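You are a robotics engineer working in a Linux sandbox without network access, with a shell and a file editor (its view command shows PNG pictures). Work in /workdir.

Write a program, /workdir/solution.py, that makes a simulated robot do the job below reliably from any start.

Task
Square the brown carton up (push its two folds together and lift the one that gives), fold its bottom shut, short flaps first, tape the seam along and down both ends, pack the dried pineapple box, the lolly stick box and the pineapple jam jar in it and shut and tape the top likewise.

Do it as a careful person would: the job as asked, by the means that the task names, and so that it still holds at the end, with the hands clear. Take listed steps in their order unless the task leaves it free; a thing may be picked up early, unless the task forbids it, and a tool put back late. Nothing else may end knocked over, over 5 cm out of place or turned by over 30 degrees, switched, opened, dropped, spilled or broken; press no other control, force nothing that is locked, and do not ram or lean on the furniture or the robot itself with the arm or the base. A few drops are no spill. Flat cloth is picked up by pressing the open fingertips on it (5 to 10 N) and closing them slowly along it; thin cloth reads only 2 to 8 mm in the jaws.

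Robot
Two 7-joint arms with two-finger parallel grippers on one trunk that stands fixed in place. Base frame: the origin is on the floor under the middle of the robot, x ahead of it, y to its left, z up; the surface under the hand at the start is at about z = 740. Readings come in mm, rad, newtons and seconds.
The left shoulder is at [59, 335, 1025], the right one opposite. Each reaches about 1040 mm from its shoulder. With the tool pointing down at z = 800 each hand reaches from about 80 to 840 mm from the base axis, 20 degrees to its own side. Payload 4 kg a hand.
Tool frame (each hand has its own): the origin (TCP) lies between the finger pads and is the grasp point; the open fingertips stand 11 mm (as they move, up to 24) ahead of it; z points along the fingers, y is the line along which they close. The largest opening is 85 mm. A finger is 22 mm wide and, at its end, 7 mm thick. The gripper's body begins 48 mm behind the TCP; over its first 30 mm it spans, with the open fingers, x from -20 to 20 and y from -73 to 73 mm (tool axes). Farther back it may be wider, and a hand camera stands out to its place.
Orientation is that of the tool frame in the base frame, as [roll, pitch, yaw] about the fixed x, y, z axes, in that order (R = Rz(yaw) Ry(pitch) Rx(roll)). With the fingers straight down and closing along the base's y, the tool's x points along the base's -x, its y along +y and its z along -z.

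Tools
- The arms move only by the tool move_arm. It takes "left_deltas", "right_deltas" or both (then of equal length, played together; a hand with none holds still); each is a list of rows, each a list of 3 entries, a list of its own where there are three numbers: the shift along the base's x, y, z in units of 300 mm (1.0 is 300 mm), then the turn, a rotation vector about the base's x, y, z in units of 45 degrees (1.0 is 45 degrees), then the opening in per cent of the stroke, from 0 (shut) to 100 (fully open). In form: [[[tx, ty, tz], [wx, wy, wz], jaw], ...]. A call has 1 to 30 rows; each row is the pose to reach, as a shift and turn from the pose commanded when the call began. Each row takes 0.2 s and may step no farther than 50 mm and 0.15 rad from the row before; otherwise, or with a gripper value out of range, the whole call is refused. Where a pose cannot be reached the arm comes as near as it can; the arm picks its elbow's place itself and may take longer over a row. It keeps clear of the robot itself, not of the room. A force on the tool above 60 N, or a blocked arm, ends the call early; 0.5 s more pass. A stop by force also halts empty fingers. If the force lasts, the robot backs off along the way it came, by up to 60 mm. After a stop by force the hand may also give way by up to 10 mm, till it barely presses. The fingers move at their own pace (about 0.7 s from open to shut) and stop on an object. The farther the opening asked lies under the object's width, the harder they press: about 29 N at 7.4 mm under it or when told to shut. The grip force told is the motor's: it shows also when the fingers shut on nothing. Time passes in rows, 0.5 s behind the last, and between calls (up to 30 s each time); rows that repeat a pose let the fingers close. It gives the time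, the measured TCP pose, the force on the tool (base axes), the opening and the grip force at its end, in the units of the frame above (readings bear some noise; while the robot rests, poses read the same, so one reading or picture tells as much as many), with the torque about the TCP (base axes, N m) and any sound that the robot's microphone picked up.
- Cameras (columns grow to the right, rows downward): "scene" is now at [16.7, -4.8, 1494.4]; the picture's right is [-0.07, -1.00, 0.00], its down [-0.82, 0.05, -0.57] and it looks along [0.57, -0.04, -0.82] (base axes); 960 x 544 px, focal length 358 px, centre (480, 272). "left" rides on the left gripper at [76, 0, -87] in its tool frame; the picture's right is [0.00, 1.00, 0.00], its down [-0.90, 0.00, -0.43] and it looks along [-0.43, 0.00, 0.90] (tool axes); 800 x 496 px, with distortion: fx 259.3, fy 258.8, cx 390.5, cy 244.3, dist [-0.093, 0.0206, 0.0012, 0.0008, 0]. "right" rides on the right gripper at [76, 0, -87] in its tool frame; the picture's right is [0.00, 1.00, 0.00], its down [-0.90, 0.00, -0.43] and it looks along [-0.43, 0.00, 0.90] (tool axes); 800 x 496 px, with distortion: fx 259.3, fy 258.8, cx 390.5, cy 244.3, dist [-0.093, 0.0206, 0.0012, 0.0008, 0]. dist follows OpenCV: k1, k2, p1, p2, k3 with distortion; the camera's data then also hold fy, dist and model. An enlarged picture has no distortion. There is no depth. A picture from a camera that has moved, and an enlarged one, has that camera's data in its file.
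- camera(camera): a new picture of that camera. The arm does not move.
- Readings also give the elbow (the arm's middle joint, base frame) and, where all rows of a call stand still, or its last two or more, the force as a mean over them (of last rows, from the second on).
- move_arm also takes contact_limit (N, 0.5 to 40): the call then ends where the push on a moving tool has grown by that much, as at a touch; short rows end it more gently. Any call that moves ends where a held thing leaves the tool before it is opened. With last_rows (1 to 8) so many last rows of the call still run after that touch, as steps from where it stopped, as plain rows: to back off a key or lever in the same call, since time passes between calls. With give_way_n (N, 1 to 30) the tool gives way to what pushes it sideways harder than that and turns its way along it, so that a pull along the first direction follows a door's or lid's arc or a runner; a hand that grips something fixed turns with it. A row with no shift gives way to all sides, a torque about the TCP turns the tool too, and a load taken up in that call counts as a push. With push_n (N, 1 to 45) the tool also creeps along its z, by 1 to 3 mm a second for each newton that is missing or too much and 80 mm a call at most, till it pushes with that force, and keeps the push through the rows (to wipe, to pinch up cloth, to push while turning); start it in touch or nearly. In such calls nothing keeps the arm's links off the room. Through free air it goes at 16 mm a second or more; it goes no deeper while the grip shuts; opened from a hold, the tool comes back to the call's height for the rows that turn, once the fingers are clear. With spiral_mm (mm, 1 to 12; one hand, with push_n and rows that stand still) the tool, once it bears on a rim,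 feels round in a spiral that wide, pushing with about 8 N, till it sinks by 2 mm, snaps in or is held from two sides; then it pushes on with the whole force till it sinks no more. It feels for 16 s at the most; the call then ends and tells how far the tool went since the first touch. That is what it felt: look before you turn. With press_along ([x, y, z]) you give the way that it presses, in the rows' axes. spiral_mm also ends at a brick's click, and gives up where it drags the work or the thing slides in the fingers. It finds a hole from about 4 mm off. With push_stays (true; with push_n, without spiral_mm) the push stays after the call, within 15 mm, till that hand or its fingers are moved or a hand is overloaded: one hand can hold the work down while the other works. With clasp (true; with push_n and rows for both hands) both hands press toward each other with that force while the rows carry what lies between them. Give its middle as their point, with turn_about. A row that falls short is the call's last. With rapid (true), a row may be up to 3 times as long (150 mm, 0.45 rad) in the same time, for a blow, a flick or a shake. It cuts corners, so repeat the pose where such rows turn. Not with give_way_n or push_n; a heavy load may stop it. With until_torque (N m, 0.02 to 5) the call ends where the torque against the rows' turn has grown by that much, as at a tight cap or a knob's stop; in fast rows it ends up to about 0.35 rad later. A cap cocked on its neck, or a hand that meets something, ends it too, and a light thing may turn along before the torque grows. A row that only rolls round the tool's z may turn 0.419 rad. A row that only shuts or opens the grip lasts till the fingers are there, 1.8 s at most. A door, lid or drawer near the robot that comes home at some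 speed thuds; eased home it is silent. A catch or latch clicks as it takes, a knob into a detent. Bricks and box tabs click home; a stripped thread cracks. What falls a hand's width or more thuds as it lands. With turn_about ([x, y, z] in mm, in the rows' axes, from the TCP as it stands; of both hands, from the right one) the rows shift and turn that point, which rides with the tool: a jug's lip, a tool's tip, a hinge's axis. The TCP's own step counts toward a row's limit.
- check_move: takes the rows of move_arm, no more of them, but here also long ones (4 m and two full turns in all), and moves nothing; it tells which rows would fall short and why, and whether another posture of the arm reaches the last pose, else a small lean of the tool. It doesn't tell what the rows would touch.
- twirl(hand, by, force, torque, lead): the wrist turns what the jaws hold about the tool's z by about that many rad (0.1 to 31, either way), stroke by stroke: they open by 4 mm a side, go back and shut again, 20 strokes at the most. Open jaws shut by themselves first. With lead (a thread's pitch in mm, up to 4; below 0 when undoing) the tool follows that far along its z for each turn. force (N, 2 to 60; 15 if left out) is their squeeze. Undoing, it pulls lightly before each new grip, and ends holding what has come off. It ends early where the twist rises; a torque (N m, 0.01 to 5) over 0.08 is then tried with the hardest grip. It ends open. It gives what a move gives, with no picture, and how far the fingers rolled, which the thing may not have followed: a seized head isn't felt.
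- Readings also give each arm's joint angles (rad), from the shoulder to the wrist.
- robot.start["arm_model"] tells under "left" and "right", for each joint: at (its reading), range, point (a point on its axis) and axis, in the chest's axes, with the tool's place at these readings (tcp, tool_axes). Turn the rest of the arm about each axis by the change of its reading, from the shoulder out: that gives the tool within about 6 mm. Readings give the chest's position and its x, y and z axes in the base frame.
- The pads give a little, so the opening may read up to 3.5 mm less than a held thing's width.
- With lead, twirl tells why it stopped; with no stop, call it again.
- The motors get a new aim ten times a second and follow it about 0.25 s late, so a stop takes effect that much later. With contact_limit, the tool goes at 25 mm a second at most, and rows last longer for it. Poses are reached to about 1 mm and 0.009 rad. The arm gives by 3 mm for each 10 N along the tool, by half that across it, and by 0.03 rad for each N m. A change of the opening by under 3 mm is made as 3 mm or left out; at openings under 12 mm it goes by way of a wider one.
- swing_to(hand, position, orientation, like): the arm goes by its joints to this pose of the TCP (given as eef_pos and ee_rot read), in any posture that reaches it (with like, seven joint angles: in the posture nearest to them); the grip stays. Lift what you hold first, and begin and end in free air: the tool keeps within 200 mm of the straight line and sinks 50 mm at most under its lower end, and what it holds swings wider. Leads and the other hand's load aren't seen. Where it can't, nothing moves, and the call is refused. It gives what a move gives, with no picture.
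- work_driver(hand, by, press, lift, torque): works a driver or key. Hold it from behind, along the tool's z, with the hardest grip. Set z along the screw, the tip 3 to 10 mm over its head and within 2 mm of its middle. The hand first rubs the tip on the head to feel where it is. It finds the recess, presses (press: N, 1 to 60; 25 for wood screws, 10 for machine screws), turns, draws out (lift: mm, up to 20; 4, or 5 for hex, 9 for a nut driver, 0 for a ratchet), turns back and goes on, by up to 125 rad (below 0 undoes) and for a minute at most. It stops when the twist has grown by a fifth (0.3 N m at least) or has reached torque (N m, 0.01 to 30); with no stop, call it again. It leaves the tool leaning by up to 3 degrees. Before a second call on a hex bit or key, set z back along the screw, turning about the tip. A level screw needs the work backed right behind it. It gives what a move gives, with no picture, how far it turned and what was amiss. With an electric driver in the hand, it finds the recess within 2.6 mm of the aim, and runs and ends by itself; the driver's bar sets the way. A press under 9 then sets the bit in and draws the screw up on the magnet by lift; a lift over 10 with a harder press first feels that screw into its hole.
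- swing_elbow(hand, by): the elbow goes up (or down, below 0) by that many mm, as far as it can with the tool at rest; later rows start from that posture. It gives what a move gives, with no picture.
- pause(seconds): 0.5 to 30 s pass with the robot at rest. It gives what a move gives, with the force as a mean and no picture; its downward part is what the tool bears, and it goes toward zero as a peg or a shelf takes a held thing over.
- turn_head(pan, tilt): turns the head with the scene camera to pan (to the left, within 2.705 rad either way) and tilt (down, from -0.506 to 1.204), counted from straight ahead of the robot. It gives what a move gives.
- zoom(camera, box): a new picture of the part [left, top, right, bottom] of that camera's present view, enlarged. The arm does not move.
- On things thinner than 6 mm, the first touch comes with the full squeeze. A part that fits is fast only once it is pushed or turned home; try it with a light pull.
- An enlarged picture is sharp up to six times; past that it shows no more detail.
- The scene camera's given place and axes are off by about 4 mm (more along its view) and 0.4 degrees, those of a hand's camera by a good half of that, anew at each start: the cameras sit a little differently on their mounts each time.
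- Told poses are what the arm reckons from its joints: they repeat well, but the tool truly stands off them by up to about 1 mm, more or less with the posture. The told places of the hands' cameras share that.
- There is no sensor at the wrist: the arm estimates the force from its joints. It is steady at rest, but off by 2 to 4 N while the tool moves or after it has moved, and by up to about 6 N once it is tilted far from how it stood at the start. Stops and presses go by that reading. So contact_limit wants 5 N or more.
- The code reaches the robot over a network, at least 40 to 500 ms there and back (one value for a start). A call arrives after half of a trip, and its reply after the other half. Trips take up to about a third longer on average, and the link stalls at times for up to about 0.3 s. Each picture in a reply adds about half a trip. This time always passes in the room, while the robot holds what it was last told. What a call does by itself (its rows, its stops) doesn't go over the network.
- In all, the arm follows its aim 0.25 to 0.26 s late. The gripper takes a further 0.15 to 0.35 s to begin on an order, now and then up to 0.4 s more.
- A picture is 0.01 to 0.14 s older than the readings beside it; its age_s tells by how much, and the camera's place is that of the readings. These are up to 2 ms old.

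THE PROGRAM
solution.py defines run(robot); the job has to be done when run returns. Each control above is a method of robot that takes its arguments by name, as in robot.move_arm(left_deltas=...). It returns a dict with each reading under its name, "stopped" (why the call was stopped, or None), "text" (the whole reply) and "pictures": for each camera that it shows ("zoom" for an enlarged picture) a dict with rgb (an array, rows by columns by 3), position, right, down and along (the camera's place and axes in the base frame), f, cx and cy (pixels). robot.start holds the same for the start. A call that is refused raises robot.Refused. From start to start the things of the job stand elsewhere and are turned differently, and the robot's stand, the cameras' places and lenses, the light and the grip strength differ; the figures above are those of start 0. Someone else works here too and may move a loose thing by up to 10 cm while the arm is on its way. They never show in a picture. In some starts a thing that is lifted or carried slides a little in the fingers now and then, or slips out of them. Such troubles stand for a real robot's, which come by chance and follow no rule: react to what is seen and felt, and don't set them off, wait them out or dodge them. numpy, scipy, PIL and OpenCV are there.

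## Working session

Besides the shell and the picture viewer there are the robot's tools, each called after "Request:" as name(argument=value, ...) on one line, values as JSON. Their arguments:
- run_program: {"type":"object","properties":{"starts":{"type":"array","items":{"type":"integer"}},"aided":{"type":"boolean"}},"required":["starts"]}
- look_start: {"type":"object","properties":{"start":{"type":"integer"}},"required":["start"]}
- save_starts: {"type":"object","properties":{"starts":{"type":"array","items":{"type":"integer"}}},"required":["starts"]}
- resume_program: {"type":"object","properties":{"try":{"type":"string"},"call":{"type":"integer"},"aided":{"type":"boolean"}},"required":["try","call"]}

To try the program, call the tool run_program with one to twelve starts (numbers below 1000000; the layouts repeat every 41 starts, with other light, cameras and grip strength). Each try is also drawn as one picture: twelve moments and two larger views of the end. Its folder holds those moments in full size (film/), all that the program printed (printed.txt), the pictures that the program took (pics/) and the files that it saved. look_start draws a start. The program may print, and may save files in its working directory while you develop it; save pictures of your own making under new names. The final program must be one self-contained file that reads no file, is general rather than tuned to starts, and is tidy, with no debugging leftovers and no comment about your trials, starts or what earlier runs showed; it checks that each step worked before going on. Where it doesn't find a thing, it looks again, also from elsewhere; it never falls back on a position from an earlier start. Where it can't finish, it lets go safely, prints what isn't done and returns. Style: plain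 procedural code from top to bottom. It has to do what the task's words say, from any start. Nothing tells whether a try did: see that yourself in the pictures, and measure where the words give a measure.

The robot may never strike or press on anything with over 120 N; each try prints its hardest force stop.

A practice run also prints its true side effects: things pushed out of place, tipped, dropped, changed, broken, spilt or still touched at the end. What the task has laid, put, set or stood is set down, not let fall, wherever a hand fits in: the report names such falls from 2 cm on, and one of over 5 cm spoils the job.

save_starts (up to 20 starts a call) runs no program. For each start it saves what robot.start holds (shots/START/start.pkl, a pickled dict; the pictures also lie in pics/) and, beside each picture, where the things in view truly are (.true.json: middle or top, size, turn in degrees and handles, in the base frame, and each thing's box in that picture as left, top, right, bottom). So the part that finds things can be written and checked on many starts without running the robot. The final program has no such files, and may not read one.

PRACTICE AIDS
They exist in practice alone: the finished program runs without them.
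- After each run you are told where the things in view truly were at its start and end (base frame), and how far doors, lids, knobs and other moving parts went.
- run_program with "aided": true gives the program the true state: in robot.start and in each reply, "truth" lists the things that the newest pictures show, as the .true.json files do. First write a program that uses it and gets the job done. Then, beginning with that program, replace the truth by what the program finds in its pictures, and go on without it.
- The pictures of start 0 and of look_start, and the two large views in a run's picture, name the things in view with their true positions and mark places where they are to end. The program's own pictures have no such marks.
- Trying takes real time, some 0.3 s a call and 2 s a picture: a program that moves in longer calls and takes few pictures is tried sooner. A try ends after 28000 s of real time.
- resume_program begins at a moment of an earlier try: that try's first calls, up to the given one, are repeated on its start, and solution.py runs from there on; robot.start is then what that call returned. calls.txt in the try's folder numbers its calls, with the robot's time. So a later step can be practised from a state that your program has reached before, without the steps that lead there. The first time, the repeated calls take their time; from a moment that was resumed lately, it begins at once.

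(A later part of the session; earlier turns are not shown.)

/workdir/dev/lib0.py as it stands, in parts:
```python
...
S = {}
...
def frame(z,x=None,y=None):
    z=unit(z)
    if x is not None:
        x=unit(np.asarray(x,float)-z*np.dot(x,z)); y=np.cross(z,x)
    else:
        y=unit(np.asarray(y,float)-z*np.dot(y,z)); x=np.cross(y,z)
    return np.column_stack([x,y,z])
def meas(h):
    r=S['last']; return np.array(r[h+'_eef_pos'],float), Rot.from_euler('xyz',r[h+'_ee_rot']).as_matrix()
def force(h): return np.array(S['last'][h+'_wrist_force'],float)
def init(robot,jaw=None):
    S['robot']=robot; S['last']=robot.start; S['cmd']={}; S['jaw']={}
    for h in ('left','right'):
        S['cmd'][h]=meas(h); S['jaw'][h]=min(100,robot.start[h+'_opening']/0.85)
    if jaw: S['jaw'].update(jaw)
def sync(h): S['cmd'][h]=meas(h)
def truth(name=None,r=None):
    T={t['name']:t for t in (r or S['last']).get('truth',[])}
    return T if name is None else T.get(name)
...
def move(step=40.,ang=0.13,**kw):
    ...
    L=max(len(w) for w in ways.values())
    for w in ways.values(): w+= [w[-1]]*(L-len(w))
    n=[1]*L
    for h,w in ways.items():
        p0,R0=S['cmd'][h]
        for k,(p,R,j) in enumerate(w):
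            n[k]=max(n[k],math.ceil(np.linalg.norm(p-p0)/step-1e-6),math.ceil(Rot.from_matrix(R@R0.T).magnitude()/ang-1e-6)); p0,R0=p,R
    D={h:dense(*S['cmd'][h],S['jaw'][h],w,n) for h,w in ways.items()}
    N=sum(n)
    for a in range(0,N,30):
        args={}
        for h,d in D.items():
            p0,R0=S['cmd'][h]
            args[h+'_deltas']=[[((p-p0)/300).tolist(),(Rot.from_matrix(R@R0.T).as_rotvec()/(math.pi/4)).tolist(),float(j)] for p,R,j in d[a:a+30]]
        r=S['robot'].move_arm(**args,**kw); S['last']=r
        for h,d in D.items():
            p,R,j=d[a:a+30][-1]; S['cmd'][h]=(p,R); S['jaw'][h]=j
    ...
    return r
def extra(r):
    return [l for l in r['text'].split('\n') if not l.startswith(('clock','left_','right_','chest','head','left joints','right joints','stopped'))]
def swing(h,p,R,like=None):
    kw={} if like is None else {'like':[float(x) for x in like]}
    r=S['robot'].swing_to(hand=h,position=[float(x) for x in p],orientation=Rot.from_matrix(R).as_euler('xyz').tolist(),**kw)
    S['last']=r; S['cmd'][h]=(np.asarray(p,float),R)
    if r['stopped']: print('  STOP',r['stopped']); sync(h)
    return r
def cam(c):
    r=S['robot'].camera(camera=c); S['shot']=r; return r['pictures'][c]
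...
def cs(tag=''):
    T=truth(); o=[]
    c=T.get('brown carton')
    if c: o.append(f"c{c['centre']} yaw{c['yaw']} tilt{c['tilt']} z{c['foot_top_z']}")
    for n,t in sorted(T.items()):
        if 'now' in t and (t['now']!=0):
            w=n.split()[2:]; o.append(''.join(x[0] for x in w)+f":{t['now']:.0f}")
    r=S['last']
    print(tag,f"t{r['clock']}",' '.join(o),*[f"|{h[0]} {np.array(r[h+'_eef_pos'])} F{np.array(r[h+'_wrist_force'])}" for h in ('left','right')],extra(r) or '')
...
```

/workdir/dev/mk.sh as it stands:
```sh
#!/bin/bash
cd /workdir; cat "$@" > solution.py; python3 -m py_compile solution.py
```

Request:
run_program(starts=[38], aided=true)

```text
start 38: the program ran to its end; ended at 39 s after 17 calls; force stops 0; side effects: order carton right is still touched; order carton left is still touched; picture: runs/009_start38/film.png
truly, at the start (base frame, mm): brown carton middle [451.0, -170.0, 742.0], turned -90.0 degrees; dried pineapple box middle [455.0, 149.0, 764.0], turned 103.0 degrees; brown carton inside top [408.0, -170.0, 823.0], turned -90.0 degrees; lolly stick box middle [538.0, 168.0, 759.0], turned 103.0 degrees; pineapple jam jar middle [377.0, 132.0, 774.0], turned 103.0 degrees; teal goods tray middle [460.0, 150.0, 745.0], turned 103.0 degrees; brown carton back wall middle [451.0, -330.0, 751.0], turned to 178.0 degrees (shut 90.0, open 0.0); brown carton back top flap middle [539.0, -330.0, 751.0], turned to 0.0 degrees (shut 90.0, open 0.0); brown carton back bottom flap middle [362.0, -330.0, 751.0], turned to 0.0 degrees (shut 90.0, open 0.0); brown carton left wall middle [451.0, -140.0, 748.0], turned to 2.0 degrees (shut 90.0, open 0.0); brown carton front top flap middle [539.0, -170.0, 742.0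], turned to 0.0 degrees (shut 90.0, open 0.0); brown carton left top flap middle [535.0, -140.0, 748.0], turned to 0.0 degrees (shut 90.0, open 0.0); brown carton front bottom flap middle [362.0, -170.0, 742.0], turned to 0.0 degrees (shut 90.0, open 0.0); brown carton left bottom flap middle [366.0, -140.0, 748.0], turned to 0.0 degrees (shut 90.0, open 0.0); carton leaflet middle [810.0, -250.0, 873.0], turned -90.0 degrees; red tape gun middle [460.0, -590.0, 769.0], turned 10.0 degrees
truly, at the end (base frame, mm): brown carton middle [453.0, -170.0, 742.0], turned -90.0 degrees; dried pineapple box middle [455.0, 149.0, 764.0], turned 103.0 degrees; brown carton inside top [410.0, -170.0, 823.0], turned -90.0 degrees; lolly stick box middle [538.0, 168.0, 759.0], turned 103.0 degrees; pineapple jam jar middle [377.0, 132.0, 774.0], turned 103.0 degrees; brown carton left wall middle [453.0, -137.0, 764.0], turned to 13.6 degrees (shut 90.0, open 0.0); brown carton right wall middle [453.0, -358.0, 761.0], turned to 13.6 degrees (shut 90.0, open 0.0); brown carton back wall middle [453.0, -325.0, 783.0], turned to 166.4 degrees (shut 90.0, open 0.0); brown carton left top flap middle [538.0, -137.0, 764.0], turned to 0.0 degrees (shut 90.0, open 0.0); brown carton left bottom flap middle [368.0, -137.0, 764.0], turned to 0.0 degrees (shut 90.0, open 0.0); brown carton right bottom flap middle [368.0, -358.0, 761.0], turned to -0.0 degrees (shut 90.0, open 0.0); brown carton right top flap middle [538.0, -358.0, 761.0], turned to -0.0 degrees (shut 90.0, open 0.0); red tape gun middle [460.0, -590.0, 769.0], turned 10.0 degrees; brown carton back bottom flap middle [364.0, -325.0, 783.0], turned to 0.0 degrees (shut 90.0, open 0.0); brown carton back top flap middle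 [541.0, -325.0, 783.0], turned to 0.0 degrees (shut 90.0, open 0.0); brown carton front top flap middle [541.0, -170.0, 742.0], turned to 0.0 degrees (shut 90.0, open 0.0)
truly, parts that move: brown carton back wall turns from 90 (shut) to 0 (open) degrees: 178 at the start, 166.4 to 178 on the way, 166.4 at the end; brown carton back top flap turns from 90 (shut) to 0 (open) degrees: 0 at the start, 0 to 0 on the way, 0 at the end; brown carton back bottom flap turns from 90 (shut) to 0 (open) degrees: 0 at the start, 0 to 0 on the way, 0 at the end; brown carton left wall turns from 90 (shut) to 0 (open) degrees: 2 at the start, 2 to 13.6 on the way, 13.6 at the end; brown carton front top flap turns from 90 (shut) to 0 (open) degrees: 0 at the start, 0 to 0 on the way, 0 at the end; brown carton left top flap turns from 90 (shut) to 0 (open) degrees: 0 at the start, 0 to 0 on the way, 0 at the end; brown carton front bottom flap turns from 90 (shut) to 0 (open) degrees: 0 at the start, 0 to 0 on the way, 0 at the end; brown carton left bottom flap turns from 90 (shut) to 0 (open) degrees: 0 at the start, 0 to 0 on the way, 0 at the end
0 0 1.2 push [(6, 2.0), (12, 2.0), (17, 2.0), (23, 2.5)]
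   lift [(2, 23, 3.0, 0), (5, 23, 4.2, 0), (8, 22, 5.5, 0), (12, 24, 6.9, 0), (16, 23, 8.2, 0), (22, 23, 10.7, 0), (30, 24, 13.6, 0)]
 t39.0 c[453.0, -170.0, 742.0] yaw-90.0 tilt0 z[740.0, 743.0] bw:166 lw:14 |l [452.9 -49.4 765.3] F[-2.  25.1  7.3] |r [ 452.2 -446.1  797.6] F[ -0.4 -24.    1.4]
```

```bash
cd /workdir; tail -3 runs/009_start38/calls.txt; cat > dev/e2.py <<'E'
def phi(): return truth('brown carton left wall')['now']
def run(robot):
    init(robot)
    cam('scene'); S['last']=robot.pause(seconds=0.5)
    c=truth('brown carton'); a=math.radians(c['yaw']); ex=np.array([math.cos(a),math.sin(a),0]); ey=np.cross(Z,ex)
    o=np.array(c['centre'][:2]+[740.])
    A=o-110*ex; B=o+110*ex+Z*3.5
    RL=frame(-Z,x=-ex); RR=frame(-Z,x=ex)
    S['cmd']['left']=(S['cmd']['left'][0]+ex*16,RL); S['cmd']['right']=(S['cmd']['right'][0]-ex*16,RR)
    def pose(edge,out,t):
        t=math.radians(t); z=-Z*math.cos(t)-out*math.sin(t); R=frame(z,x=out)
        return edge+R[:,0]*11-z*24,R
    def pr(d,sq=0):
        r=math.radians(d); return pose(B+160*(math.cos(r)*ex+math.sin(r)*Z)+3.5*math.sin(r)*ex-Z*8-ex*sq,ex,0)
    for d,sq in [(20,12),(30,6),(40,3),(50,2),(60,1)]:
        move(left=pose(A+Z*1.2+ex*sq,-ex,0),right=pr(d,sq),step=8); cs(d)
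    move(left=pose(A+Z*9,-ex,0),step=8)
    move(left=pose(A+Z*(1.2+22*math.sin(math.radians(25))),-ex,25),step=8); cs('tilt')
    for top in (60,90,105):
        move(right=[pr(d) for d in range(60,top+1,5)],step=10); cs(top)
        cam('scene')
        for d in range(top-10,10,-10):
            move(right=pr(d),step=10); 
            if phi()>d+6: break
        cs('back'); S['last']=robot.pause(seconds=5); cs('wait')
E
dev/mk.sh dev/lib0.py dev/e2.py
```

```text
15 37.8 s move_arm
16 39.0 s move_arm
17 39.1 s camera
```

Request:
resume_program(try="009_start38", call=18, aided=true)

```text
refused: call: 1 to 17 in that try
```

Request:
resume_program(try="009_start38", call=17, aided=true)

```text
start 38: the program ran to its end; ended at 101 s after 35 calls; force stops 0; side effects: none; picture: runs/010_start38/film.png
truly, at the start (base frame, mm): brown carton middle [451.0, -170.0, 742.0], turned -90.0 degrees; dried pineapple box middle [455.0, 149.0, 764.0], turned 103.0 degrees; brown carton inside top [408.0, -170.0, 823.0], turned -90.0 degrees; lolly stick box middle [538.0, 168.0, 759.0], turned 103.0 degrees; pineapple jam jar middle [377.0, 132.0, 774.0], turned 103.0 degrees; teal goods tray middle [460.0, 150.0, 745.0], turned 103.0 degrees; brown carton back wall middle [451.0, -330.0, 751.0], turned to 178.0 degrees (shut 90.0, open 0.0); brown carton back top flap middle [539.0, -330.0, 751.0], turned to 0.0 degrees (shut 90.0, open 0.0); brown carton back bottom flap middle [362.0, -330.0, 751.0], turned to 0.0 degrees (shut 90.0, open 0.0); brown carton left wall middle [451.0, -140.0, 748.0], turned to 2.0 degrees (shut 90.0, open 0.0); brown carton front top flap middle [539.0, -170.0, 742.0], turned to 0.0 degrees (shut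 90.0, open 0.0); brown carton left top flap middle [535.0, -140.0, 748.0], turned to 0.0 degrees (shut 90.0, open 0.0); brown carton front bottom flap middle [362.0, -170.0, 742.0], turned to 0.0 degrees (shut 90.0, open 0.0); brown carton left bottom flap middle [366.0, -140.0, 748.0], turned to 0.0 degrees (shut 90.0, open 0.0); carton leaflet middle [810.0, -250.0, 873.0], turned -90.0 degrees; red tape gun middle [460.0, -590.0, 769.0], turned 10.0 degrees
truly, at the end (base frame, mm): brown carton middle [452.0, -173.0, 742.0], turned -89.0 degrees; dried pineapple box middle [455.0, 149.0, 764.0], turned 103.0 degrees; brown carton inside top [410.0, -174.0, 823.0], turned -89.0 degrees; lolly stick box middle [538.0, 168.0, 759.0], turned 103.0 degrees; pineapple jam jar middle [377.0, 132.0, 774.0], turned 103.0 degrees; brown carton left wall middle [452.0, -111.0, 808.0], turned to 52.0 degrees (shut 90.0, open 0.0); brown carton right wall middle [454.0, -334.0, 806.0], turned to 52.0 degrees (shut 90.0, open 0.0); brown carton left top flap middle [537.0, -110.0, 808.0], turned to 0.0 degrees (shut 90.0, open 0.0); brown carton left bottom flap middle [367.0, -112.0, 808.0], turned to 0.0 degrees (shut 90.0, open 0.0); brown carton right bottom flap middle [369.0, -335.0, 805.0], turned to -0.0 degrees (shut 90.0, open 0.0); brown carton right top flap middle [539.0, -333.0, 805.0], turned to -0.0 degrees (shut 90.0, open 0.0); brown carton back wall middle [453.0, -272.0, 872.0], turned to 128.0 degrees (shut 90.0, open 0.0); brown carton back bottom flap middle [365.0, -273.0, 872.0], turned to 0.0 degrees (shut 90.0, open 0.0); brown carton front top flap middle [541.0, -172.0, 742.0], turned to 0.3 degrees (shut 90.0, open 0.0); brown carton front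 bottom flap middle [364.0, -174.0, 742.0], turned to 0.6 degrees (shut 90.0, open 0.0); brown carton back top flap middle [542.0, -271.0, 872.0], turned to 0.0 degrees (shut 90.0, open 0.0)
truly, parts that move: brown carton back wall turns from 90 (shut) to 0 (open) degrees: 178 at the start, 62.3 to 178 on the way, 128 at the end; brown carton back top flap turns from 90 (shut) to 0 (open) degrees: 0 at the start, 0 to 0 on the way, 0 at the end; brown carton back bottom flap turns from 90 (shut) to 0 (open) degrees: 0 at the start, 0 to 0 on the way, 0 at the end; brown carton left wall turns from 90 (shut) to 0 (open) degrees: 2 at the start, 2 to 117.7 on the way, 52 at the end; brown carton front top flap turns from 90 (shut) to 0 (open) degrees: 0 at the start, 0 to 0.3 on the way, 0.3 at the end; brown carton left top flap turns from 90 (shut) to 0 (open) degrees: 0 at the start, 0 to 0 on the way, 0 at the end; brown carton front bottom flap turns from 90 (shut) to 0 (open) degrees: 0 at the start, 0 to 0.6 on the way, 0.6 at the end; brown carton left bottom flap turns from 90 (shut) to 0 (open) degrees: 0 at the start, 0 to 0 on the way, 0 at the end
0, 742.0] yaw-90.0 tilt0 z[740.0, 743.0] bw:160 lw:20 |l [453.1 -48.6 765.1] F[-0.7 19.4  5. ] |r [ 452.1 -441.9  814.4] F[  0.  -16.4   3.3] 
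30 t43.2 c[453.0, -170.0, 742.0] yaw-90.0 tilt0 z[740.0, 743.0] bw:151 lw:29 |l [452.8 -48.3 765. ] F[ 1.1 11.4  2.9] |r [ 452.4 -431.7  838.6] F[ 1.1 -8.6  0.8] 
40 t44.6 c[452.0, -170.0, 742.0] yaw-90.0 tilt0 z[740.0, 743.0] bw:141 lw:39 |l [452.6 -48.  764.7] F[0.6 8.8 2.8] |r [ 452.3 -417.1  861.1] F[-0.1 -6.9  0. ] 
50 t46.0 c[452.0, -170.0, 742.0] yaw-90.0 tilt0 z[740.0, 744.0] bw:131 lw:49 |l [452.5 -47.2 764.4] F[0.3 6.9 0.9] |r [ 452.4 -398.3  881.2] F[ 2.1 -5.6  0.9] 
60 t47.5 c[451.0, -172.0, 742.0] yaw-90.0 tilt0 z[740.0, 743.0] bw:120 lw:60 |l [451.3 -48.5 764.3] F[0.6 5.5 0.2] |r [ 451.3 -375.1  895.9] F[ 0.7 -4.1 -2.3] 
tilt t49.7 c[451.0, -170.0, 747.0] yaw-90.0 tilt2 z[742.0, 752.0] bw:118 lw:62 |l [451.4 -39.4 767.1] F[-0.8  3.6 -3.2] |r [ 451.6 -374.8  896. ] F[ 1.1 -2.8 -1.8] 
60 t50.6 c[451.0, -171.0, 746.0] yaw-90.0 tilt2 z[741.0, 751.0] bw:118 lw:62 |l [451.4 -39.6 766.7] F[-0.7  3.3 -3. ] |r [ 451.6 -374.7  895.9] F[ 1.2 -2.5 -2. ] 
back t55.7 c[451.0, -170.0, 745.0] yaw-90.0 tilt2 z[740.0, 750.0] bw:160 lw:20 |l [451.6 -40.  767.2] F[-0.5  2.  -2. ] |r [ 451.9 -443.4  812.1] F[ 2.   0.2 -0.8] 
wait t61.3 c[451.0, -170.0, 745.0] yaw-90.0 tilt2 z[740.0, 750.0] bw:160 lw:20 |l [451.6 -39.9 767.1] F[-0.6  2.1 -2. ] |r [ 451.9 -443.4  811.6] F[ 1.7 -0.1 -1. ] 
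90 t66.5 c[452.0, -172.0, 750.0] yaw-90.0 tilt0 z[748.0, 752.0] bw:90 lw:90 |l [451.6 -39.6 766.7] F[ 0.2  3.5 -0.3] |r [ 451.8 -295.7  917.1] F[ 1.3 -3.5 -0.2] 
back t75.4 c[452.0, -168.0, 742.0] yaw-90.0 tilt0 z[740.0, 743.0] bw:151 fbf:1 ftf:0 lw:29 |l [451.6 -40.  767.1] F[ 0.4  1.4 -0.8] |r [ 451.8 -443.9  811.7] F[ 0.1 -1.1 -0.1] 
wait t81.0 c[452.0, -168.0, 742.0] yaw-90.0 tilt0 z[740.0, 743.0] bw:151 fbf:1 ftf:0 lw:29 |l [451.6 -40.  767.1] F[ 0.3  1.5 -0.9] |r [ 451.6 -443.9  812. ] F[ 0.1 -0.9 -0.1] 
105 t87.5 c[456.0, -207.0, 756.0] yaw-90.0 tilt1 z[752.0, 759.0] bw:62 fbf:1 ftf:0 lw:118 |l [455.2 -30.8 768. ] F[-0.9 20.  -3.3] |r [ 453.1 -263.8  911.9] F[  0.4 -19.7   0.6] 
back t95.1 c[452.0, -173.0, 742.0] yaw-89.0 tilt0 z[740.0, 743.0] bw:128 fbf:1 ftf:0 lw:52 rw:52 |l [451.  -40.2 767.4] F[-0.5  2.7 -2. ] |r [ 452.1 -407.4  870.4] F[1.2 0.4 0. ] 
wait t100.7 c[452.0, -173.0, 742.0] yaw-89.0 tilt0 z[740.0, 743.0] bw:128 fbf:1 ftf:0 lw:52 rw:52 |l [451.  -40.2 767.4] F[-0.6  2.7 -2.1] |r [ 452.  -407.4  870.4] F[1.1 0.4 0.1]
```

```bash
cd /workdir; cat > dev/e2.py <<'E'
def phi(): return truth('brown carton left wall')['now']
def sind(a): return math.sin(math.radians(a))
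def cosd(a): return math.cos(math.radians(a))
def edge_pose(edge,out,t):
    z=-Z*cosd(t)-out*sind(t); R=frame(z,x=out)
    return edge+R[:,0]*11-z*24,R
def run(robot):
    init(robot)
    c=truth('brown carton'); a=math.radians(c['yaw']); ex=np.array([math.cos(a),math.sin(a),0]); ey=np.cross(Z,ex)
    o=np.array(c['centre'][:2]+[740.])
    C0=o+270*ex
    def B(f): return C0-ex*160*max(cosd(f),0)
    def sq(f): return np.interp(f,[12,20,30,40,50,60,90],[16,12,6,3,2,1,1])
    def PL(f,s=None):
        t=np.interp(f,[68,90],[0,40]); h=1.2+22*sind(t)
        x=min(h*cosd(f)/sind(f)-3.5/sind(f) if f>60 else 99, -3.5*sind(f)+22*cosd(t)-(2.3+3.5*cosd(f))*cosd(t)/max(sind(t),1e-3) if t>10 else -3.5*sind(f))
        return edge_pose(B(f)-220*ex+ex*(x+(sq(f) if s is None else s))+Z*h,-ex,t)
    def PR(f,s=None):
        d=np.interp(f,[40,85],[8,25]); s=sq(f) if s is None else s
        u=ex*cosd(f)+Z*sind(f); n=ex*sind(f)-Z*cosd(f)
        p=B(f)+Z*3.5+3.5*n+(160*u-Z*d if f<90 else (160-d)*u)
        return edge_pose(p-ex*s*sind(min(180,max(90,f*2-90))),ex,0)
    up=lambda P,h:(P[0]+Z*h,P[1])
    swing('left',*up(PL(2,-8),150)); swing('right',*up(PR(2,-8),150))
    move(left=(None,None,0),right=(None,None,0))
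    move(left=up(PL(2,-8),15),right=up(PR(2,-8),15))
    move(left=PL(2,-8),right=PR(2,-8),step=6)
    move(left=PL(2),right=PR(2),step=4); cs('push')
    for fs,st in [([4,8,12],3),([16,20,25,30,35,40],6),([50,60,68],10),([72,76,80,85,90],10),([95,100,105,110],8)]:
        move(left=[PL(f) for f in fs],right=[PR(f) for f in fs],step=st); cs(fs[-1])
    cam('scene')
    p,R=S['cmd']['left']; move(left=[(p-ex*20,R),(p-ex*60-R[:,2]*100,R),(p-ex*60-R[:,2]*100+Z*120,R)],step=20); cs('leftoff')
    for top,wait in ((130,0),(130,20),(150,0),(165,0),(176,0),(176,20)):
        f0=110
        move(right=[PR(f) for f in np.linspace(f0,top,12)],step=10); cs(top)
        if wait: S['last']=robot.pause(seconds=wait)
        move(right=[PR(f) for f in np.linspace(top,110,12)],step=10); cs(' at110')
        if top>=150:
            move(right=[PR(f) for f in np.linspace(110,70,8)],step=10); cs(' at70')
            move(right=[PR(f) for f in np.linspace(70,110,8)],step=10); cs(' at110')
    cam('scene')
E
dev/mk.sh dev/lib0.py dev/e2.py
```

```text
(no output)
```

Request:
run_program(starts=[38], aided=true)

```text
start 38: the program ran to its end; ended at 160 s after 36 calls; force stops 0; side effects: none; picture: runs/011_start38/film.png
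truly, at the start (base frame, mm): brown carton middle [451.0, -170.0, 742.0], turned -90.0 degrees; dried pineapple box middle [455.0, 149.0, 764.0], turned 103.0 degrees; brown carton inside top [408.0, -170.0, 823.0], turned -90.0 degrees; lolly stick box middle [538.0, 168.0, 759.0], turned 103.0 degrees; pineapple jam jar middle [377.0, 132.0, 774.0], turned 103.0 degrees; teal goods tray middle [460.0, 150.0, 745.0], turned 103.0 degrees; brown carton back wall middle [451.0, -330.0, 751.0], turned to 178.0 degrees (shut 90.0, open 0.0); brown carton back top flap middle [539.0, -330.0, 751.0], turned to 0.0 degrees (shut 90.0, open 0.0); brown carton back bottom flap middle [362.0, -330.0, 751.0], turned to 0.0 degrees (shut 90.0, open 0.0); brown carton left wall middle [451.0, -140.0, 748.0], turned to 2.0 degrees (shut 90.0, open 0.0); brown carton front top flap middle [539.0, -170.0, 742.0], turned to 0.0 degrees (shut 90.0, open 0.0); brown carton left top flap middle [535.0, -140.0, 748.0], turned to 0.0 degrees (shut 90.0, open 0.0); brown carton front bottom flap middle [362.0, -170.0, 742.0], turned to 0.0 degrees (shut 90.0, open 0.0); brown carton left bottom flap middle [366.0, -140.0, 748.0], turned to 0.0 degrees (shut 90.0, open 0.0); carton leaflet middle [810.0, -250.0, 873.0], turned -90.0 degrees; red tape gun middle [460.0, -590.0, 769.0], turned 10.0 degrees
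truly, at the end (base frame, mm): brown carton middle [450.0, -171.0, 742.0], turned -90.0 degrees; dried pineapple box middle [455.0, 149.0, 764.0], turned 103.0 degrees; brown carton inside top [407.0, -171.0, 823.0], turned -90.0 degrees; lolly stick box middle [538.0, 168.0, 759.0], turned 103.0 degrees; pineapple jam jar middle [377.0, 132.0, 774.0], turned 103.0 degrees; brown carton right wall middle [450.0, -361.0, 751.0], turned to 6.7 degrees (shut 90.0, open 0.0); brown carton back wall middle [450.0, -330.0, 764.0], turned to 173.3 degrees (shut 90.0, open 0.0); brown carton right top flap middle [535.0, -360.0, 751.0], turned to -0.0 degrees (shut 90.0, open 0.0); brown carton right bottom flap middle [365.0, -361.0, 751.0], turned to -0.0 degrees (shut 90.0, open 0.0); brown carton back top flap middle [539.0, -329.0, 764.0], turned to 0.0 degrees (shut 90.0, open 0.0); brown carton back bottom flap middle [361.0, -330.0, 764.0], turned to 0.0 degrees (shut 90.0, open 0.0); red tape gun middle [460.0, -590.0, 769.0], turned 10.0 degrees; brown carton left wall middle [449.0, -140.0, 755.0], turned to 6.7 degrees (shut 90.0, open 0.0); brown carton left top flap middle [534.0, -140.0, 755.0], turned to 0.0 degrees (shut 90.0, open 0.0); brown carton left bottom flap middle [365.0, -140.0, 755.0], turned to 0.0 degrees (shut 90.0, open 0.0); brown carton front top flap middle [538.0, -170.0, 742.0], turned to 0.0 degrees (shut 90.0, open 0.0)
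truly, parts that move: brown carton back wall turns from 90 (shut) to 0 (open) degrees: 178 at the start, 68.7 to 178 on the way, 173.3 at the end; brown carton back top flap turns from 90 (shut) to 0 (open) degrees: 0 at the start, 0 to 0 on the way, 0 at the end; brown carton back bottom flap turns from 90 (shut) to 0 (open) degrees: 0 at the start, 0 to 0 on the way, 0 at the end; brown carton left wall turns from 90 (shut) to 0 (open) degrees: 2 at the start, 2 to 111.3 on the way, 6.7 at the end; brown carton front top flap turns from 90 (shut) to 0 (open) degrees: 0 at the start, 0 to 0 on the way, 0 at the end; brown carton left top flap turns from 90 (shut) to 0 (open) degrees: 0 at the start, 0 to 0 on the way, 0 at the end; brown carton front bottom flap turns from 90 (shut) to 0 (open) degrees: 0 at the start, 0 to 0 on the way, 0 at the end; brown carton left bottom flap turns from 90 (shut) to 0 (open) degrees: 0 at the start, 0 to 0 on the way, 0 at the end
 0.9 -0.6  0. ] 
 at110 t84.8 c[450.0, -172.0, 742.0] yaw-90.0 tilt0 z[740.0, 743.0] bw:155 lw:25 |l [450.9 -63.4 963.5] F[-0.9  2.  -2.9] |r [ 451.5 -408.2  896.2] F[-0.1  0.3 -0.7] 
 at70 t87.7 c[450.0, -172.0, 742.0] yaw-90.0 tilt0 z[740.0, 743.0] bw:155 lw:25 |l [450.9 -63.4 963.5] F[-1.1  2.  -3. ] |r [ 451.3 -453.4  897.5] F[1.2 0.2 1.5] 
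 at110 t90.5 c[450.0, -172.0, 742.0] yaw-90.0 tilt0 z[740.0, 743.0] bw:155 lw:25 |l [450.9 -63.4 963.5] F[-1.  2. -3.] |r [ 450.6 -407.3  895.4] F[ 0.1 -0.3  0.7] 
165 t95.7 c[450.0, -171.0, 742.0] yaw-90.0 tilt0 z[740.0, 743.0] bw:168 lw:12 |l [450.9 -63.4 963.5] F[-1.   2.  -2.9] |r [ 451.  -321.3  805.7] F[ 1.2 -1.6  0. ] 
 at110 t101.0 c[450.0, -171.0, 742.0] yaw-90.0 tilt0 z[740.0, 743.0] bw:164 lw:16 |l [450.9 -63.5 963.5] F[-0.9  2.  -3. ] |r [ 451.  -407.6  895.7] F[ 0.  -0.3 -1.4] 
 at70 t103.8 c[450.0, -171.0, 742.0] yaw-90.0 tilt0 z[740.0, 743.0] bw:164 lw:16 |l [450.9 -63.4 963.5] F[-1.   2.1 -3. ] |r [ 451.  -453.6  897.6] F[1.2 0.2 0.1] 
 at110 t106.6 c[450.0, -171.0, 742.0] yaw-90.0 tilt0 z[740.0, 743.0] bw:164 lw:16 |l [450.9 -63.4 963.5] F[-1.   2.1 -3. ] |r [ 451.1 -407.5  895.3] F[ 1.  -0.4  0.6] 
176 t111.9 c[450.0, -171.0, 742.0] yaw-90.0 tilt0 z[740.0, 743.0] bw:177 lw:3 |l [450.9 -63.4 963.6] F[-0.7  2.2 -3.5] |r [ 450.7 -316.9  780.3] F[0.5 0.3 0.2] 
 at110 t117.1 c[450.0, -171.0, 742.0] yaw-90.0 tilt0 z[740.0, 743.0] bw:170 lw:10 |l [450.9 -63.4 963.5] F[-0.6  2.2 -3.5] |r [ 450.4 -407.5  895.5] F[ 1.4  1.  -1.3] 
 at70 t119.9 c[450.0, -171.0, 742.0] yaw-90.0 tilt0 z[740.0, 743.0] bw:170 lw:10 |l [450.9 -63.4 963.5] F[-0.6  2.2 -3.5] |r [ 451.4 -453.4  897.2] F[0.8 0.3 0.6] 
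 at110 t122.7 c[450.0, -171.0, 742.0] yaw-90.0 tilt0 z[740.0, 743.0] bw:170 lw:10 |l [450.9 -63.4 963.5] F[-0.6  2.2 -3.5] |r [ 451.2 -407.2  895.9] F[ 1.3 -0.8  0. ] 
176 t128.0 c[450.0, -171.0, 742.0] yaw-90.0 tilt0 z[740.0, 743.0] bw:177 lw:3 |l [450.9 -63.4 963.5] F[-0.5  2.4 -3.4] |r [ 451.  -316.6  780.1] F[ 0.8 -0.5  1.3] 
 at110 t153.8 c[450.0, -171.0, 742.0] yaw-90.0 tilt0 z[740.0, 743.0] bw:173 lw:7 |l [450.9 -63.4 963.5] F[-0.5  2.4 -3.4] |r [ 451.4 -407.3  896. ] F[ 1.4  1.8 -0.8] 
 at70 t156.7 c[450.0, -171.0, 742.0] yaw-90.0 tilt0 z[740.0, 743.0] bw:173 lw:7 |l [450.9 -63.4 963.5] F[-0.5  2.5 -3.4] |r [ 450.9 -453.2  897.3] F[ 0.6  0.2 -0.7] 
 at110 t159.5 c[450.0, -171.0, 742.0] yaw-90.0 tilt0 z[740.0, 743.0] bw:173 lw:7 |l [450.9 -63.4 963.5] F[-0.5  2.4 -3.3] |r [ 450.8 -406.7  895.8] F[ 1.8 -1.  -1.6]
```

```bash
cd /workdir; d=$(ls -d runs/* | tail -1); head -12 $d/printed.txt | cut -c1-190
```

```text
push t29.9 c[452.0, -171.0, 742.0] yaw-90.0 tilt0 z[740.0, 743.0] bw:178 lw:2 |l [453.  -50.1 765. ] F[-2.9 23.3  6.4] |r [ 451.5 -451.   764.2] F[  1.  -23.4   1.1] 
12 t32.5 c[453.0, -172.0, 742.0] yaw-90.0 tilt0 z[740.0, 743.0] bw:168 lw:12 |l [454.2 -51.1 764.9] F[-1.6 25.4  7.2] |r [ 451.3 -449.1  790.8] F[  0.2 -19.7   0.2] 
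40 t36.1 c[451.0, -206.0, 742.0] yaw-90.0 tilt0 z[740.0, 743.0] bw:141 lw:40 |l [452.3 -83.8 764.2] F[-0.2  7.2  1.1] |r [ 451.  -452.7  859.9] F[ 0.8 -3.5 -1.1] 
68 t38.2 c[450.0, -268.0, 742.0] yaw-90.0 tilt0 z[740.0, 743.0] bw:112 lw:68 |l [ 451.2 -144.5  764.9] F[-0.1  5.9  0.4] |r [ 450.8 -453.5  896.4] F[ 1.4 -2.9 -0.3] 
90 t40.2 c[450.0, -331.0, 748.0] yaw-90.0 tilt3 z[741.0, 755.0] bw:87 lw:93 |l [ 450.7 -193.7  767. ] F[ 0.2  3.9 -1.9] |r [ 451.3 -454.1  903. ] F[ 2.  -1.8 -0.9] 
110 t42.4 c[451.0, -325.0, 748.0] yaw-90.0 tilt3 z[740.0, 756.0] bw:69 lw:111 |l [ 451.3 -187.9  766.9] F[-0.9  2.1 -2.6] |r [ 451.1 -407.8  895.9] F[ 2.5 -2.1  0.4] 
leftoff t46.0 c[450.0, -245.0, 742.0] yaw-90.0 tilt0 z[740.0, 743.0] bw:104 lw:76 |l [450.9 -63.6 963.7] F[-1.6  1.9 -3. ] |r [ 450.9 -407.9  895.8] F[ 2.4 -1.4 -0.5] 
130 t49.1 c[450.0, -177.0, 742.0] yaw-90.0 tilt0 z[740.0, 743.0] bw:114 lw:66 |l [450.9 -63.4 963.5] F[-1.4  1.9 -3. ] |r [ 450.7 -366.7  873.3] F[ 2.3 -1.5  0.1] 
 at110 t52.1 c[450.0, -176.0, 742.0] yaw-90.0 tilt0 z[740.0, 743.0] bw:135 lw:45 |l [450.9 -63.4 963.5] F[-1.4  1.8 -2.9] |r [ 450.8 -407.2  895.5] F[ 0.2  0.8 -1.3] 
130 t55.1 c[450.0, -176.0, 742.0] yaw-90.0 tilt0 z[740.0, 743.0] bw:141 lw:39 |l [450.9 -63.4 963.5] F[-1.4  1.8 -2.9] |r [ 451.1 -366.6  872.7] F[ 1.6 -1.8  0.2] 
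 at110 t78.8 c[450.0, -176.0, 742.0] yaw-90.0 tilt0 z[740.0, 743.0] bw:141 lw:39 |l [450.9 -63.4 963.5] F[-1.5  1.9 -2.9] |r [ 451.1 -407.6  896. ] F[ 0.7  1.1 -0.9] 
150 t81.8 c[450.0, -172.0, 742.0] yaw-90.0 tilt0 z[740.0, 743.0] bw:155 lw:25 |l [450.9 -63.4 963.6] F[-1.   1.9 -3. ] |r [ 450.8 -335.7  838.3] F[ 0.9 -0.6  0. ] 
```

```bash
cd /workdir; cat >> dev/lib0.py <<'E'
def phi(): return truth('brown carton left wall')['now']
def sind(a): return math.sin(math.radians(a))
def cosd(a): return math.cos(math.radians(a))
def tip(w): return 24.3-57*(1-math.sqrt(1-((w/2-5.8)/57)**2))
up=lambda P,h:(P[0]+Z*h,)+tuple(P[1:])
E
cat > dev/e2.py <<'E'
def edge_pose(edge,out,t):
    z=-Z*cosd(t)-out*sind(t); R=frame(z,x=out)
    return edge+R[:,0]*11-z*24,R
def run(robot):
    init(robot)
    c=truth('brown carton'); a=math.radians(c['yaw']); ex=np.array([math.cos(a),math.sin(a),0]); ey=np.cross(Z,ex)
    o=np.array(c['centre'][:2]+[740.])
    C0=o+270*ex
    def B(f): return C0-ex*160*max(cosd(f),0)
    def sq(f): return np.interp(f,[12,20,30,40,50,60,90],[16,12,6,3,2,1,1])
    def PL(f,s=None):
        t=np.interp(f,[68,90],[0,40]); h=1.2+22*sind(t)
        x=min(h*cosd(f)/sind(f)-3.5/sind(f) if f>60 else 99, -3.5*sind(f)+22*cosd(t)-(2.3+3.5*cosd(f))*cosd(t)/max(sind(t),1e-3) if t>10 else -3.5*sind(f))
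        return edge_pose(B(f)-220*ex+ex*(x+(sq(f) if s is None else s))+Z*h,-ex,t)
    def PR(f,s=None):
        s=sq(f) if s is None else s
        w=np.interp(f,[45,80],[85,45]); t=np.interp(f,[12,40,80,110,135,160,178],[9,14,30,30,13,4,0])
        u=ex*cosd(f)+Z*sind(f); n=ex*sind(f)-Z*cosd(f)
        Cc=B(f)+Z*3.5+160*u
        z=-Z*cosd(t)-ex*sind(t); m=ex*cosd(t)-Z*sind(t)
        if f<=110:
            d=np.interp(f,[12,40,80,100,110],[1.5,8,15,17,21.5])
            e=Cc-Z*d if f<20 else Cc+3.5*n-d*u if f>=70 else Cc+ex*(3.5*sind(f)-(d-3.5*cosd(f))*math.tan(math.radians(t)))-Z*d
            p=e-ex*s-m*w/2
        else: p=Cc+Z*3.0-ex*30+m*w/2
        return p-z*tip(w),frame(z,x=-ey),w/0.85
    swing('left',*up(PL(2,-8),150)); swing('right',*up(PR(2,-8),150)[:2])
    move(left=(None,None,0))
    move(left=up(PL(2,-8),15),right=up(PR(2,-8),15))
    move(left=PL(2,-8),right=PR(2,-8),step=6)
    move(left=PL(2),right=PR(2),step=4); cs('push')
    for fs,st in [([4,8,12],3),([16,20,25,30,35,40],6),([50,60,68],10),([72,76,80,85,90],10),([95,100,105,110],8)]:
        move(left=[PL(f) for f in fs],right=[PR(f) for f in fs],step=st); cs(fs[-1])
    cam('scene')
    p,R=S['cmd']['left']; move(left=[(p-ex*20,R),(p-ex*60-R[:,2]*100,R),(p-ex*60-R[:,2]*100+Z*120,R)],step=20); cs('leftoff')
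    for top,wait in ((150,0),(150,20),(165,0),(174,0)):
        move(right=[PR(f) for f in np.linspace(110,top,12)],step=10); cs(top)
        if wait: S['last']=robot.pause(seconds=wait)
        move(right=[PR(f) for f in np.linspace(top,110,12)],step=10)
        move(right=[PR(f) for f in np.linspace(110,65,9)],step=10); cs(' at65')
        move(right=[PR(f) for f in np.linspace(65,110,9)],step=10); cs(' at110')
    cam('scene')
E
dev/mk.sh dev/lib0.py dev/e2.py
```

```text
(no output)
```

Request:
run_program(starts=[38], aided=true)

```text
start 38: the program ran to its end; ended at 109 s after 31 calls; force stops 4, the hardest at 76 N; side effects: order carton right is still touched; picture: runs/012_start38/film.png
truly, at the start (base frame, mm): brown carton middle [451.0, -170.0, 742.0], turned -90.0 degrees; dried pineapple box middle [455.0, 149.0, 764.0], turned 103.0 degrees; brown carton inside top [408.0, -170.0, 823.0], turned -90.0 degrees; lolly stick box middle [538.0, 168.0, 759.0], turned 103.0 degrees; pineapple jam jar middle [377.0, 132.0, 774.0], turned 103.0 degrees; teal goods tray middle [460.0, 150.0, 745.0], turned 103.0 degrees; brown carton back wall middle [451.0, -330.0, 751.0], turned to 178.0 degrees (shut 90.0, open 0.0); brown carton back top flap middle [539.0, -330.0, 751.0], turned to 0.0 degrees (shut 90.0, open 0.0); brown carton back bottom flap middle [362.0, -330.0, 751.0], turned to 0.0 degrees (shut 90.0, open 0.0); brown carton left wall middle [451.0, -140.0, 748.0], turned to 2.0 degrees (shut 90.0, open 0.0); brown carton front top flap middle [539.0, -170.0, 742.0], turned to 0.0 degrees (shut 90.0, open 0.0); brown carton left top flap middle [535.0, -140.0, 748.0], turned to 0.0 degrees (shut 90.0,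 open 0.0); brown carton front bottom flap middle [362.0, -170.0, 742.0], turned to 0.0 degrees (shut 90.0, open 0.0); brown carton left bottom flap middle [366.0, -140.0, 748.0], turned to 0.0 degrees (shut 90.0, open 0.0); carton leaflet middle [810.0, -250.0, 873.0], turned -90.0 degrees; red tape gun middle [460.0, -590.0, 769.0], turned 10.0 degrees
truly, at the end (base frame, mm): brown carton middle [456.0, -332.0, 742.0], turned -91.0 degrees; dried pineapple box middle [455.0, 149.0, 764.0], turned 103.0 degrees; brown carton inside top [414.0, -332.0, 823.0], turned -91.0 degrees; lolly stick box middle [538.0, 168.0, 759.0], turned 103.0 degrees; pineapple jam jar middle [377.0, 132.0, 774.0], turned 103.0 degrees; brown carton left wall middle [458.0, -192.0, 818.0], turned to 110.6 degrees (shut 90.0, open 0.0); brown carton right wall middle [455.0, -416.0, 819.0], turned to 110.6 degrees (shut 90.0, open 0.0); brown carton back wall middle [457.0, -276.0, 895.0], turned to 69.4 degrees (shut 90.0, open 0.0); brown carton left top flap middle [543.0, -193.0, 818.0], turned to -0.1 degrees (shut 90.0, open 0.0); brown carton right bottom flap middle [370.0, -415.0, 819.0], turned to 0.0 degrees (shut 90.0, open 0.0); brown carton left bottom flap middle [373.0, -191.0, 818.0], turned to -0.1 degrees (shut 90.0, open 0.0); brown carton right top flap middle [540.0, -417.0, 819.0], turned to -0.0 degrees (shut 90.0, open 0.0); brown carton back bottom flap middle [368.0, -275.0, 895.0], turned to 0.1 degrees (shut 90.0, open 0.0); brown carton back top flap middle [546.0, -277.0, 895.0], turned to 0.1 degrees (shut 90.0, open 0.0); brown carton front bottom flap middle [367.0, -331.0, 742.0], turned to 0.3 degrees (shut 90.0, open 0.0); brown carton front top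 flap middle [545.0, -333.0, 742.0], turned to 0.2 degrees (shut 90.0, open 0.0)
truly, parts that move: brown carton back wall turns from 90 (shut) to 0 (open) degrees: 178 at the start, 45 to 178 on the way, 69.4 at the end; brown carton back top flap turns from 90 (shut) to 0 (open) degrees: 0 at the start, 0 to 0.1 on the way, 0.1 at the end; brown carton back bottom flap turns from 90 (shut) to 0 (open) degrees: 0 at the start, 0 to 0.1 on the way, 0.1 at the end; brown carton left wall turns from 90 (shut) to 0 (open) degrees: 2 at the start, 2 to 135 on the way, 110.6 at the end; brown carton front top flap turns from 90 (shut) to 0 (open) degrees: 0 at the start, 0 to 0.2 on the way, 0.2 at the end; brown carton left top flap turns from 90 (shut) to 0 (open) degrees: 0 at the start, -0.1 to 0 on the way, -0.1 at the end; brown carton front bottom flap turns from 90 (shut) to 0 (open) degrees: 0 at the start, 0 to 0.3 on the way, 0.3 at the end; brown carton left bottom flap turns from 90 (shut) to 0 (open) degrees: 0 at the start, -0.1 to 0 on the way, -0.1 at the end
[451.0, -321.0, 742.0] yaw-90.0 tilt0 z[740.0, 743.0] bw:64 ftf:0 lw:116 |l [ 451.7 -147.4  781. ] F[-0.9  1.7 -1.7] |r [ 451.3 -360.9  900.7] F[1.3 0.  0.2] 
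 at65 t81.7 c[451.0, -338.0, 742.0] yaw-90.0 tilt0 z[740.0, 743.0] bbf:0 btf:0 bw:84 ftf:0 lbf:-0 ltf:-0 lw:96 |l [ 451.6 -147.4  781. ] F[-0.7  2.3 -0.5] |r [ 451.2 -415.7  908.4] F[-0.6 -0.3  7. ] 
 at110 t84.7 c[451.0, -325.0, 742.0] yaw-90.0 tilt0 z[740.0, 743.0] bbf:0 btf:0 bw:72 ftf:0 lbf:-0 ltf:-0 lw:108 |l [ 451.7 -147.5  781. ] F[-0.9  2.3 -0.3] |r [ 451.  -385.5  905.8] F[1.9 0.2 3.4] 
  STOP stopped in row 19 (right hand): the force on the tool passed its limit
165 t89.0 c[454.0, -333.0, 745.0] yaw-91.0 tilt2 z[740.0, 750.0] bbf:0 btf:0 bw:45 ftf:0 lbf:-0 ltf:-0 lw:135 |l [ 457.7 -132.3  764.7] F[ 1.8  3.4 -5.7] |r [ 454.3 -312.9  873.1] F[-2.8 -6.9 19. ] ['stops so far: 1, the hardest at 70 N']
  STOP stopped in row 5 (right hand): the force on the tool passed its limit 
  STOP stopped in row 4 (right hand): the held thing left the tool; the comma
 at65 t91.9 c[454.0, -338.0, 742.0] yaw-91.0 tilt0 z[740.0, 744.0] bbf:0 btf:0 bw:45 fbf:0 ftf:0 lbf:-0 ltf:-0 lw:135 |l [ 458.  -132.1  764.5] F[-0.5  2.  -1.4] |r [ 453.5 -336.2  875.9] F[ 0.7 -0.6  2.5] ['stops so far: 2, the hardest at 76 N']
 at110 t96.6 c[454.0, -333.0, 742.0] yaw-91.0 tilt0 z[740.0, 743.0] bbf:0 btf:0 bw:69 fbf:0 ftf:0 lbf:-0 ltf:-0 lw:111 |l [ 458.1 -132.   764.5] F[-0.3  2.4 -2.3] |r [ 450.7 -386.1  905. ] F[2.1 0.1 0.9] ['stops so far: 2, the hardest at 76 N']
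  STOP stopped in row 18 (right hand): the force on the tool passed its limit
174 t100.7 c[457.0, -324.0, 742.0] yaw-91.0 tilt0 z[740.0, 743.0] bbf:0 btf:0 bw:45 fbf:0 ftf:0 lbf:-0 ltf:-0 lw:135 |l [ 461.3 -126.5  766.4] F[-1.3  3.8 -0.9] |r [ 455.  -303.7  864.3] F[-2.7 -3.  16.1] ['stops so far: 3, the hardest at 76 N']
  STOP stopped in row 4 (right hand): the force on the tool passed its limit 
  STOP stopped in row 5 (right hand): the held thing left the tool; the comma
 at65 t104.2 c[457.0, -331.0, 742.0] yaw-91.0 tilt0 z[740.0, 743.0] bbf:0 btf:0 bw:45 fbf:0 ftf:0 lbf:-0 ltf:-0 lw:135 |l [ 461.7 -126.5  766.6] F[-1.   2.6 -1.1] |r [ 454.1 -338.8  875.4] F[ 2.4 -0.3 -0.1] ['stops so far: 4, the hardest at 76 N']
 at110 t108.8 c[456.0, -332.0, 742.0] yaw-91.0 tilt0 z[740.0, 743.0] bbf:0 btf:0 bw:69 fbf:0 ftf:0 lbf:-0 ltf:-0 lw:111 |l [ 461.6 -126.5  766.6] F[-0.9  2.5 -0.8] |r [ 450.8 -386.6  904.6] F[ 1.2 -1.7 -0.1] ['stops so far: 4, the hardest at 76 N']
```

```bash
cd /workdir; d=$(ls -d runs/* | tail -1); head -7 $d/printed.txt | cut -c1-190
```

```text
push t22.0 c[452.0, -170.0, 742.0] yaw-90.0 tilt0 z[740.0, 744.0] bw:178 lw:2 |l [452.7 -49.3 765.3] F[-2.1 23.7  8. ] |r [ 451.  -397.9  765.1] F[  1.2 -23.7   0.9] 
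12 t24.6 c[453.0, -171.0, 742.0] yaw-91.0 tilt0 z[740.0, 743.0] bw:167 lw:13 |l [454.3 -50.8 765.2] F[-1.  26.3  7.5] |r [ 451.7 -395.7  794.2] F[ -0.6 -19.2   1.3] 
40 t28.0 c[452.0, -205.0, 742.0] yaw-90.0 tilt0 z[740.0, 743.0] bw:143 lw:37 |l [451.9 -82.3 764.2] F[-0.4  8.1  0.2] |r [ 451.4 -401.7  859.6] F[ 1.3 -4.1  0.4] 
68 t30.8 c[452.0, -263.0, 742.0] yaw-90.0 tilt0 z[740.0, 743.0] bw:113 lw:67 |l [ 453.1 -139.7  764.1] F[ 1.  12.5  1.5] |r [ 451.8 -421.4  912.6] F[ 1.6 -7.9  7.1] 
90 t33.0 c[451.0, -327.0, 749.0] yaw-90.0 tilt4 z[741.0, 758.0] bw:88 lw:92 |l [ 450.8 -193.   766.7] F[-1.2  3.9 -2.9] |r [ 451.  -434.1  918.1] F[ 2.4 -1.1  0.4] 
110 t35.7 c[451.0, -324.0, 748.0] yaw-90.0 tilt3 z[740.0, 756.0] bw:69 lw:111 |l [ 450.9 -188.   766.5] F[-0.2  1.4 -1.1] |r [ 451.4 -385.6  907.6] F[ 1.7 -1.8  5.2] 
  STOP stopped in row 3 (right hand): the held thing left the tool; the comma
```

```bash
cd /workdir; d=runs/012_start38; grep -n "" $d/calls.txt | sed -n 8,16p; python3 - <<'E'
s=open('dev/lib0.py').read()
old=s[s.index("    N=sum(n)"):s.index("def extra")]
new='''    N=sum(n); a=0
    while a<N:
        args={}
        for h,d in D.items():
            p0,R0=S['cmd'][h]
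            args[h+'_deltas']=[[((p-p0)/300).tolist(),(Rot.from_matrix(R@R0.T).as_rotvec()/(math.pi/4)).tolist(),float(j)] for p,R,j in d[a:a+30]]
        r=S['robot'].move_arm(**args,**kw); S['last']=r
        if r['stopped']:
            print('  STOP',r['stopped'][:200])
            for h in D: sync(h)
            if 'held thing' in r['stopped'] and not S.get('carry'):
                k=int(r['stopped'].split('row ')[1].split()[0].strip(':'))
                a+=k-1
                if all(np.linalg.norm(d[a][0]-S['cmd'][h][0])<49 and Rot.from_matrix(d[a][1]@S['cmd'][h][1].T).magnitude()<0.149 for h,d in D.items()): continue
            for h,d in D.items(): S['jaw'][h]=d[min(a,N-1)][2]
            break
        for h,d in D.items():
            p,R,j=d[a:a+30][-1]; S['cmd'][h]=(p,R); S['jaw'][h]=j
            pm,Rm=meas(h)
            if any(k in kw for k in ('push_n','give_way_n')): sync(h)
            elif np.linalg.norm(pm-p)>8+0.7*np.linalg.norm(force(h)) or Rot.from_matrix(R@Rm.T).magnitude()>0.08:
                print('  OFF',h,pm-p,round(Rot.from_matrix(R@Rm.T).magnitude(),3),force(h),extra(r))
        a+=30
    return r
'''
s=s.replace(old,new).replace("if 'now' in t and (t['now']!=0):","if 'now' in t and abs(t['now'])>1.5 and n.split()[2:] not in (['back','wall'],['right','wall']):").replace("'stopped'))]","'stopped','stops so'))]")
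open('dev/lib0.py','w').write(s)
s=open('dev/e2.py').read()
s=s[:s.index("    for top,wait in")]+'''    for top,wait in ((120,0),(132,0),(132,5),(132,30),(132,60)):
        move(right=[PR(f) for f in np.linspace(110,top,6)],step=10); cs(top)
        for _ in range(wait//30): S['last']=robot.pause(seconds=30)
        if 0<wait<30: S['last']=robot.pause(seconds=wait)
        move(right=[PR(f) for f in np.linspace(top,110,6)],step=10)
        for f in (90,70,55):
            move(right=[up(PR(g),3) for g in np.linspace(f+15,f,4)],step=10)
        a=phi(); S['last']=robot.pause(seconds=10); print('rest',top,wait,a,phi())
        S['last']=robot.pause(seconds=.5); c=truth('brown carton'); 
        move(left=[up(PL(90,-15),40),PL(60,-15)]); move(left=[PL(55)],step=8)
        move(left=[PL(f) for f in np.linspace(60,110,11)],right=[PR(f) for f in np.linspace(60,110,11)],step=10)
        p,R=S['cmd']['left']; move(left=[(p-ex*20,R),(p-ex*60-R[:,2]*100,R),(p-ex*60-R[:,2]*100+Z*120,R)],step=20); cs('leftoff')
    cam('scene')
'''
s=s.replace("[up(PL(90,-15),40),PL(60,-15)]","[up(PL(55,-60),120),PL(55,-60)]")
s=s.replace("[12,40,80,110,135,160,178],[9,14,30,30,13,4,0]","[12,40,68,80,110,135],[9,14,28,33,33,16]")
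open('dev/e2.py','w').write(s)
E
dev/mk.sh dev/lib0.py dev/e2.py
```

```text
8:8 28.0 s move_arm
9:9 30.8 s move_arm
10:10 33.0 s move_arm
11:11 35.7 s move_arm
12:12 35.9 s camera
13:13 37.1 s move_arm
14:14 40.9 s move_arm
15:15 43.0 s move_arm
16:16 46.8 s move_arm
```

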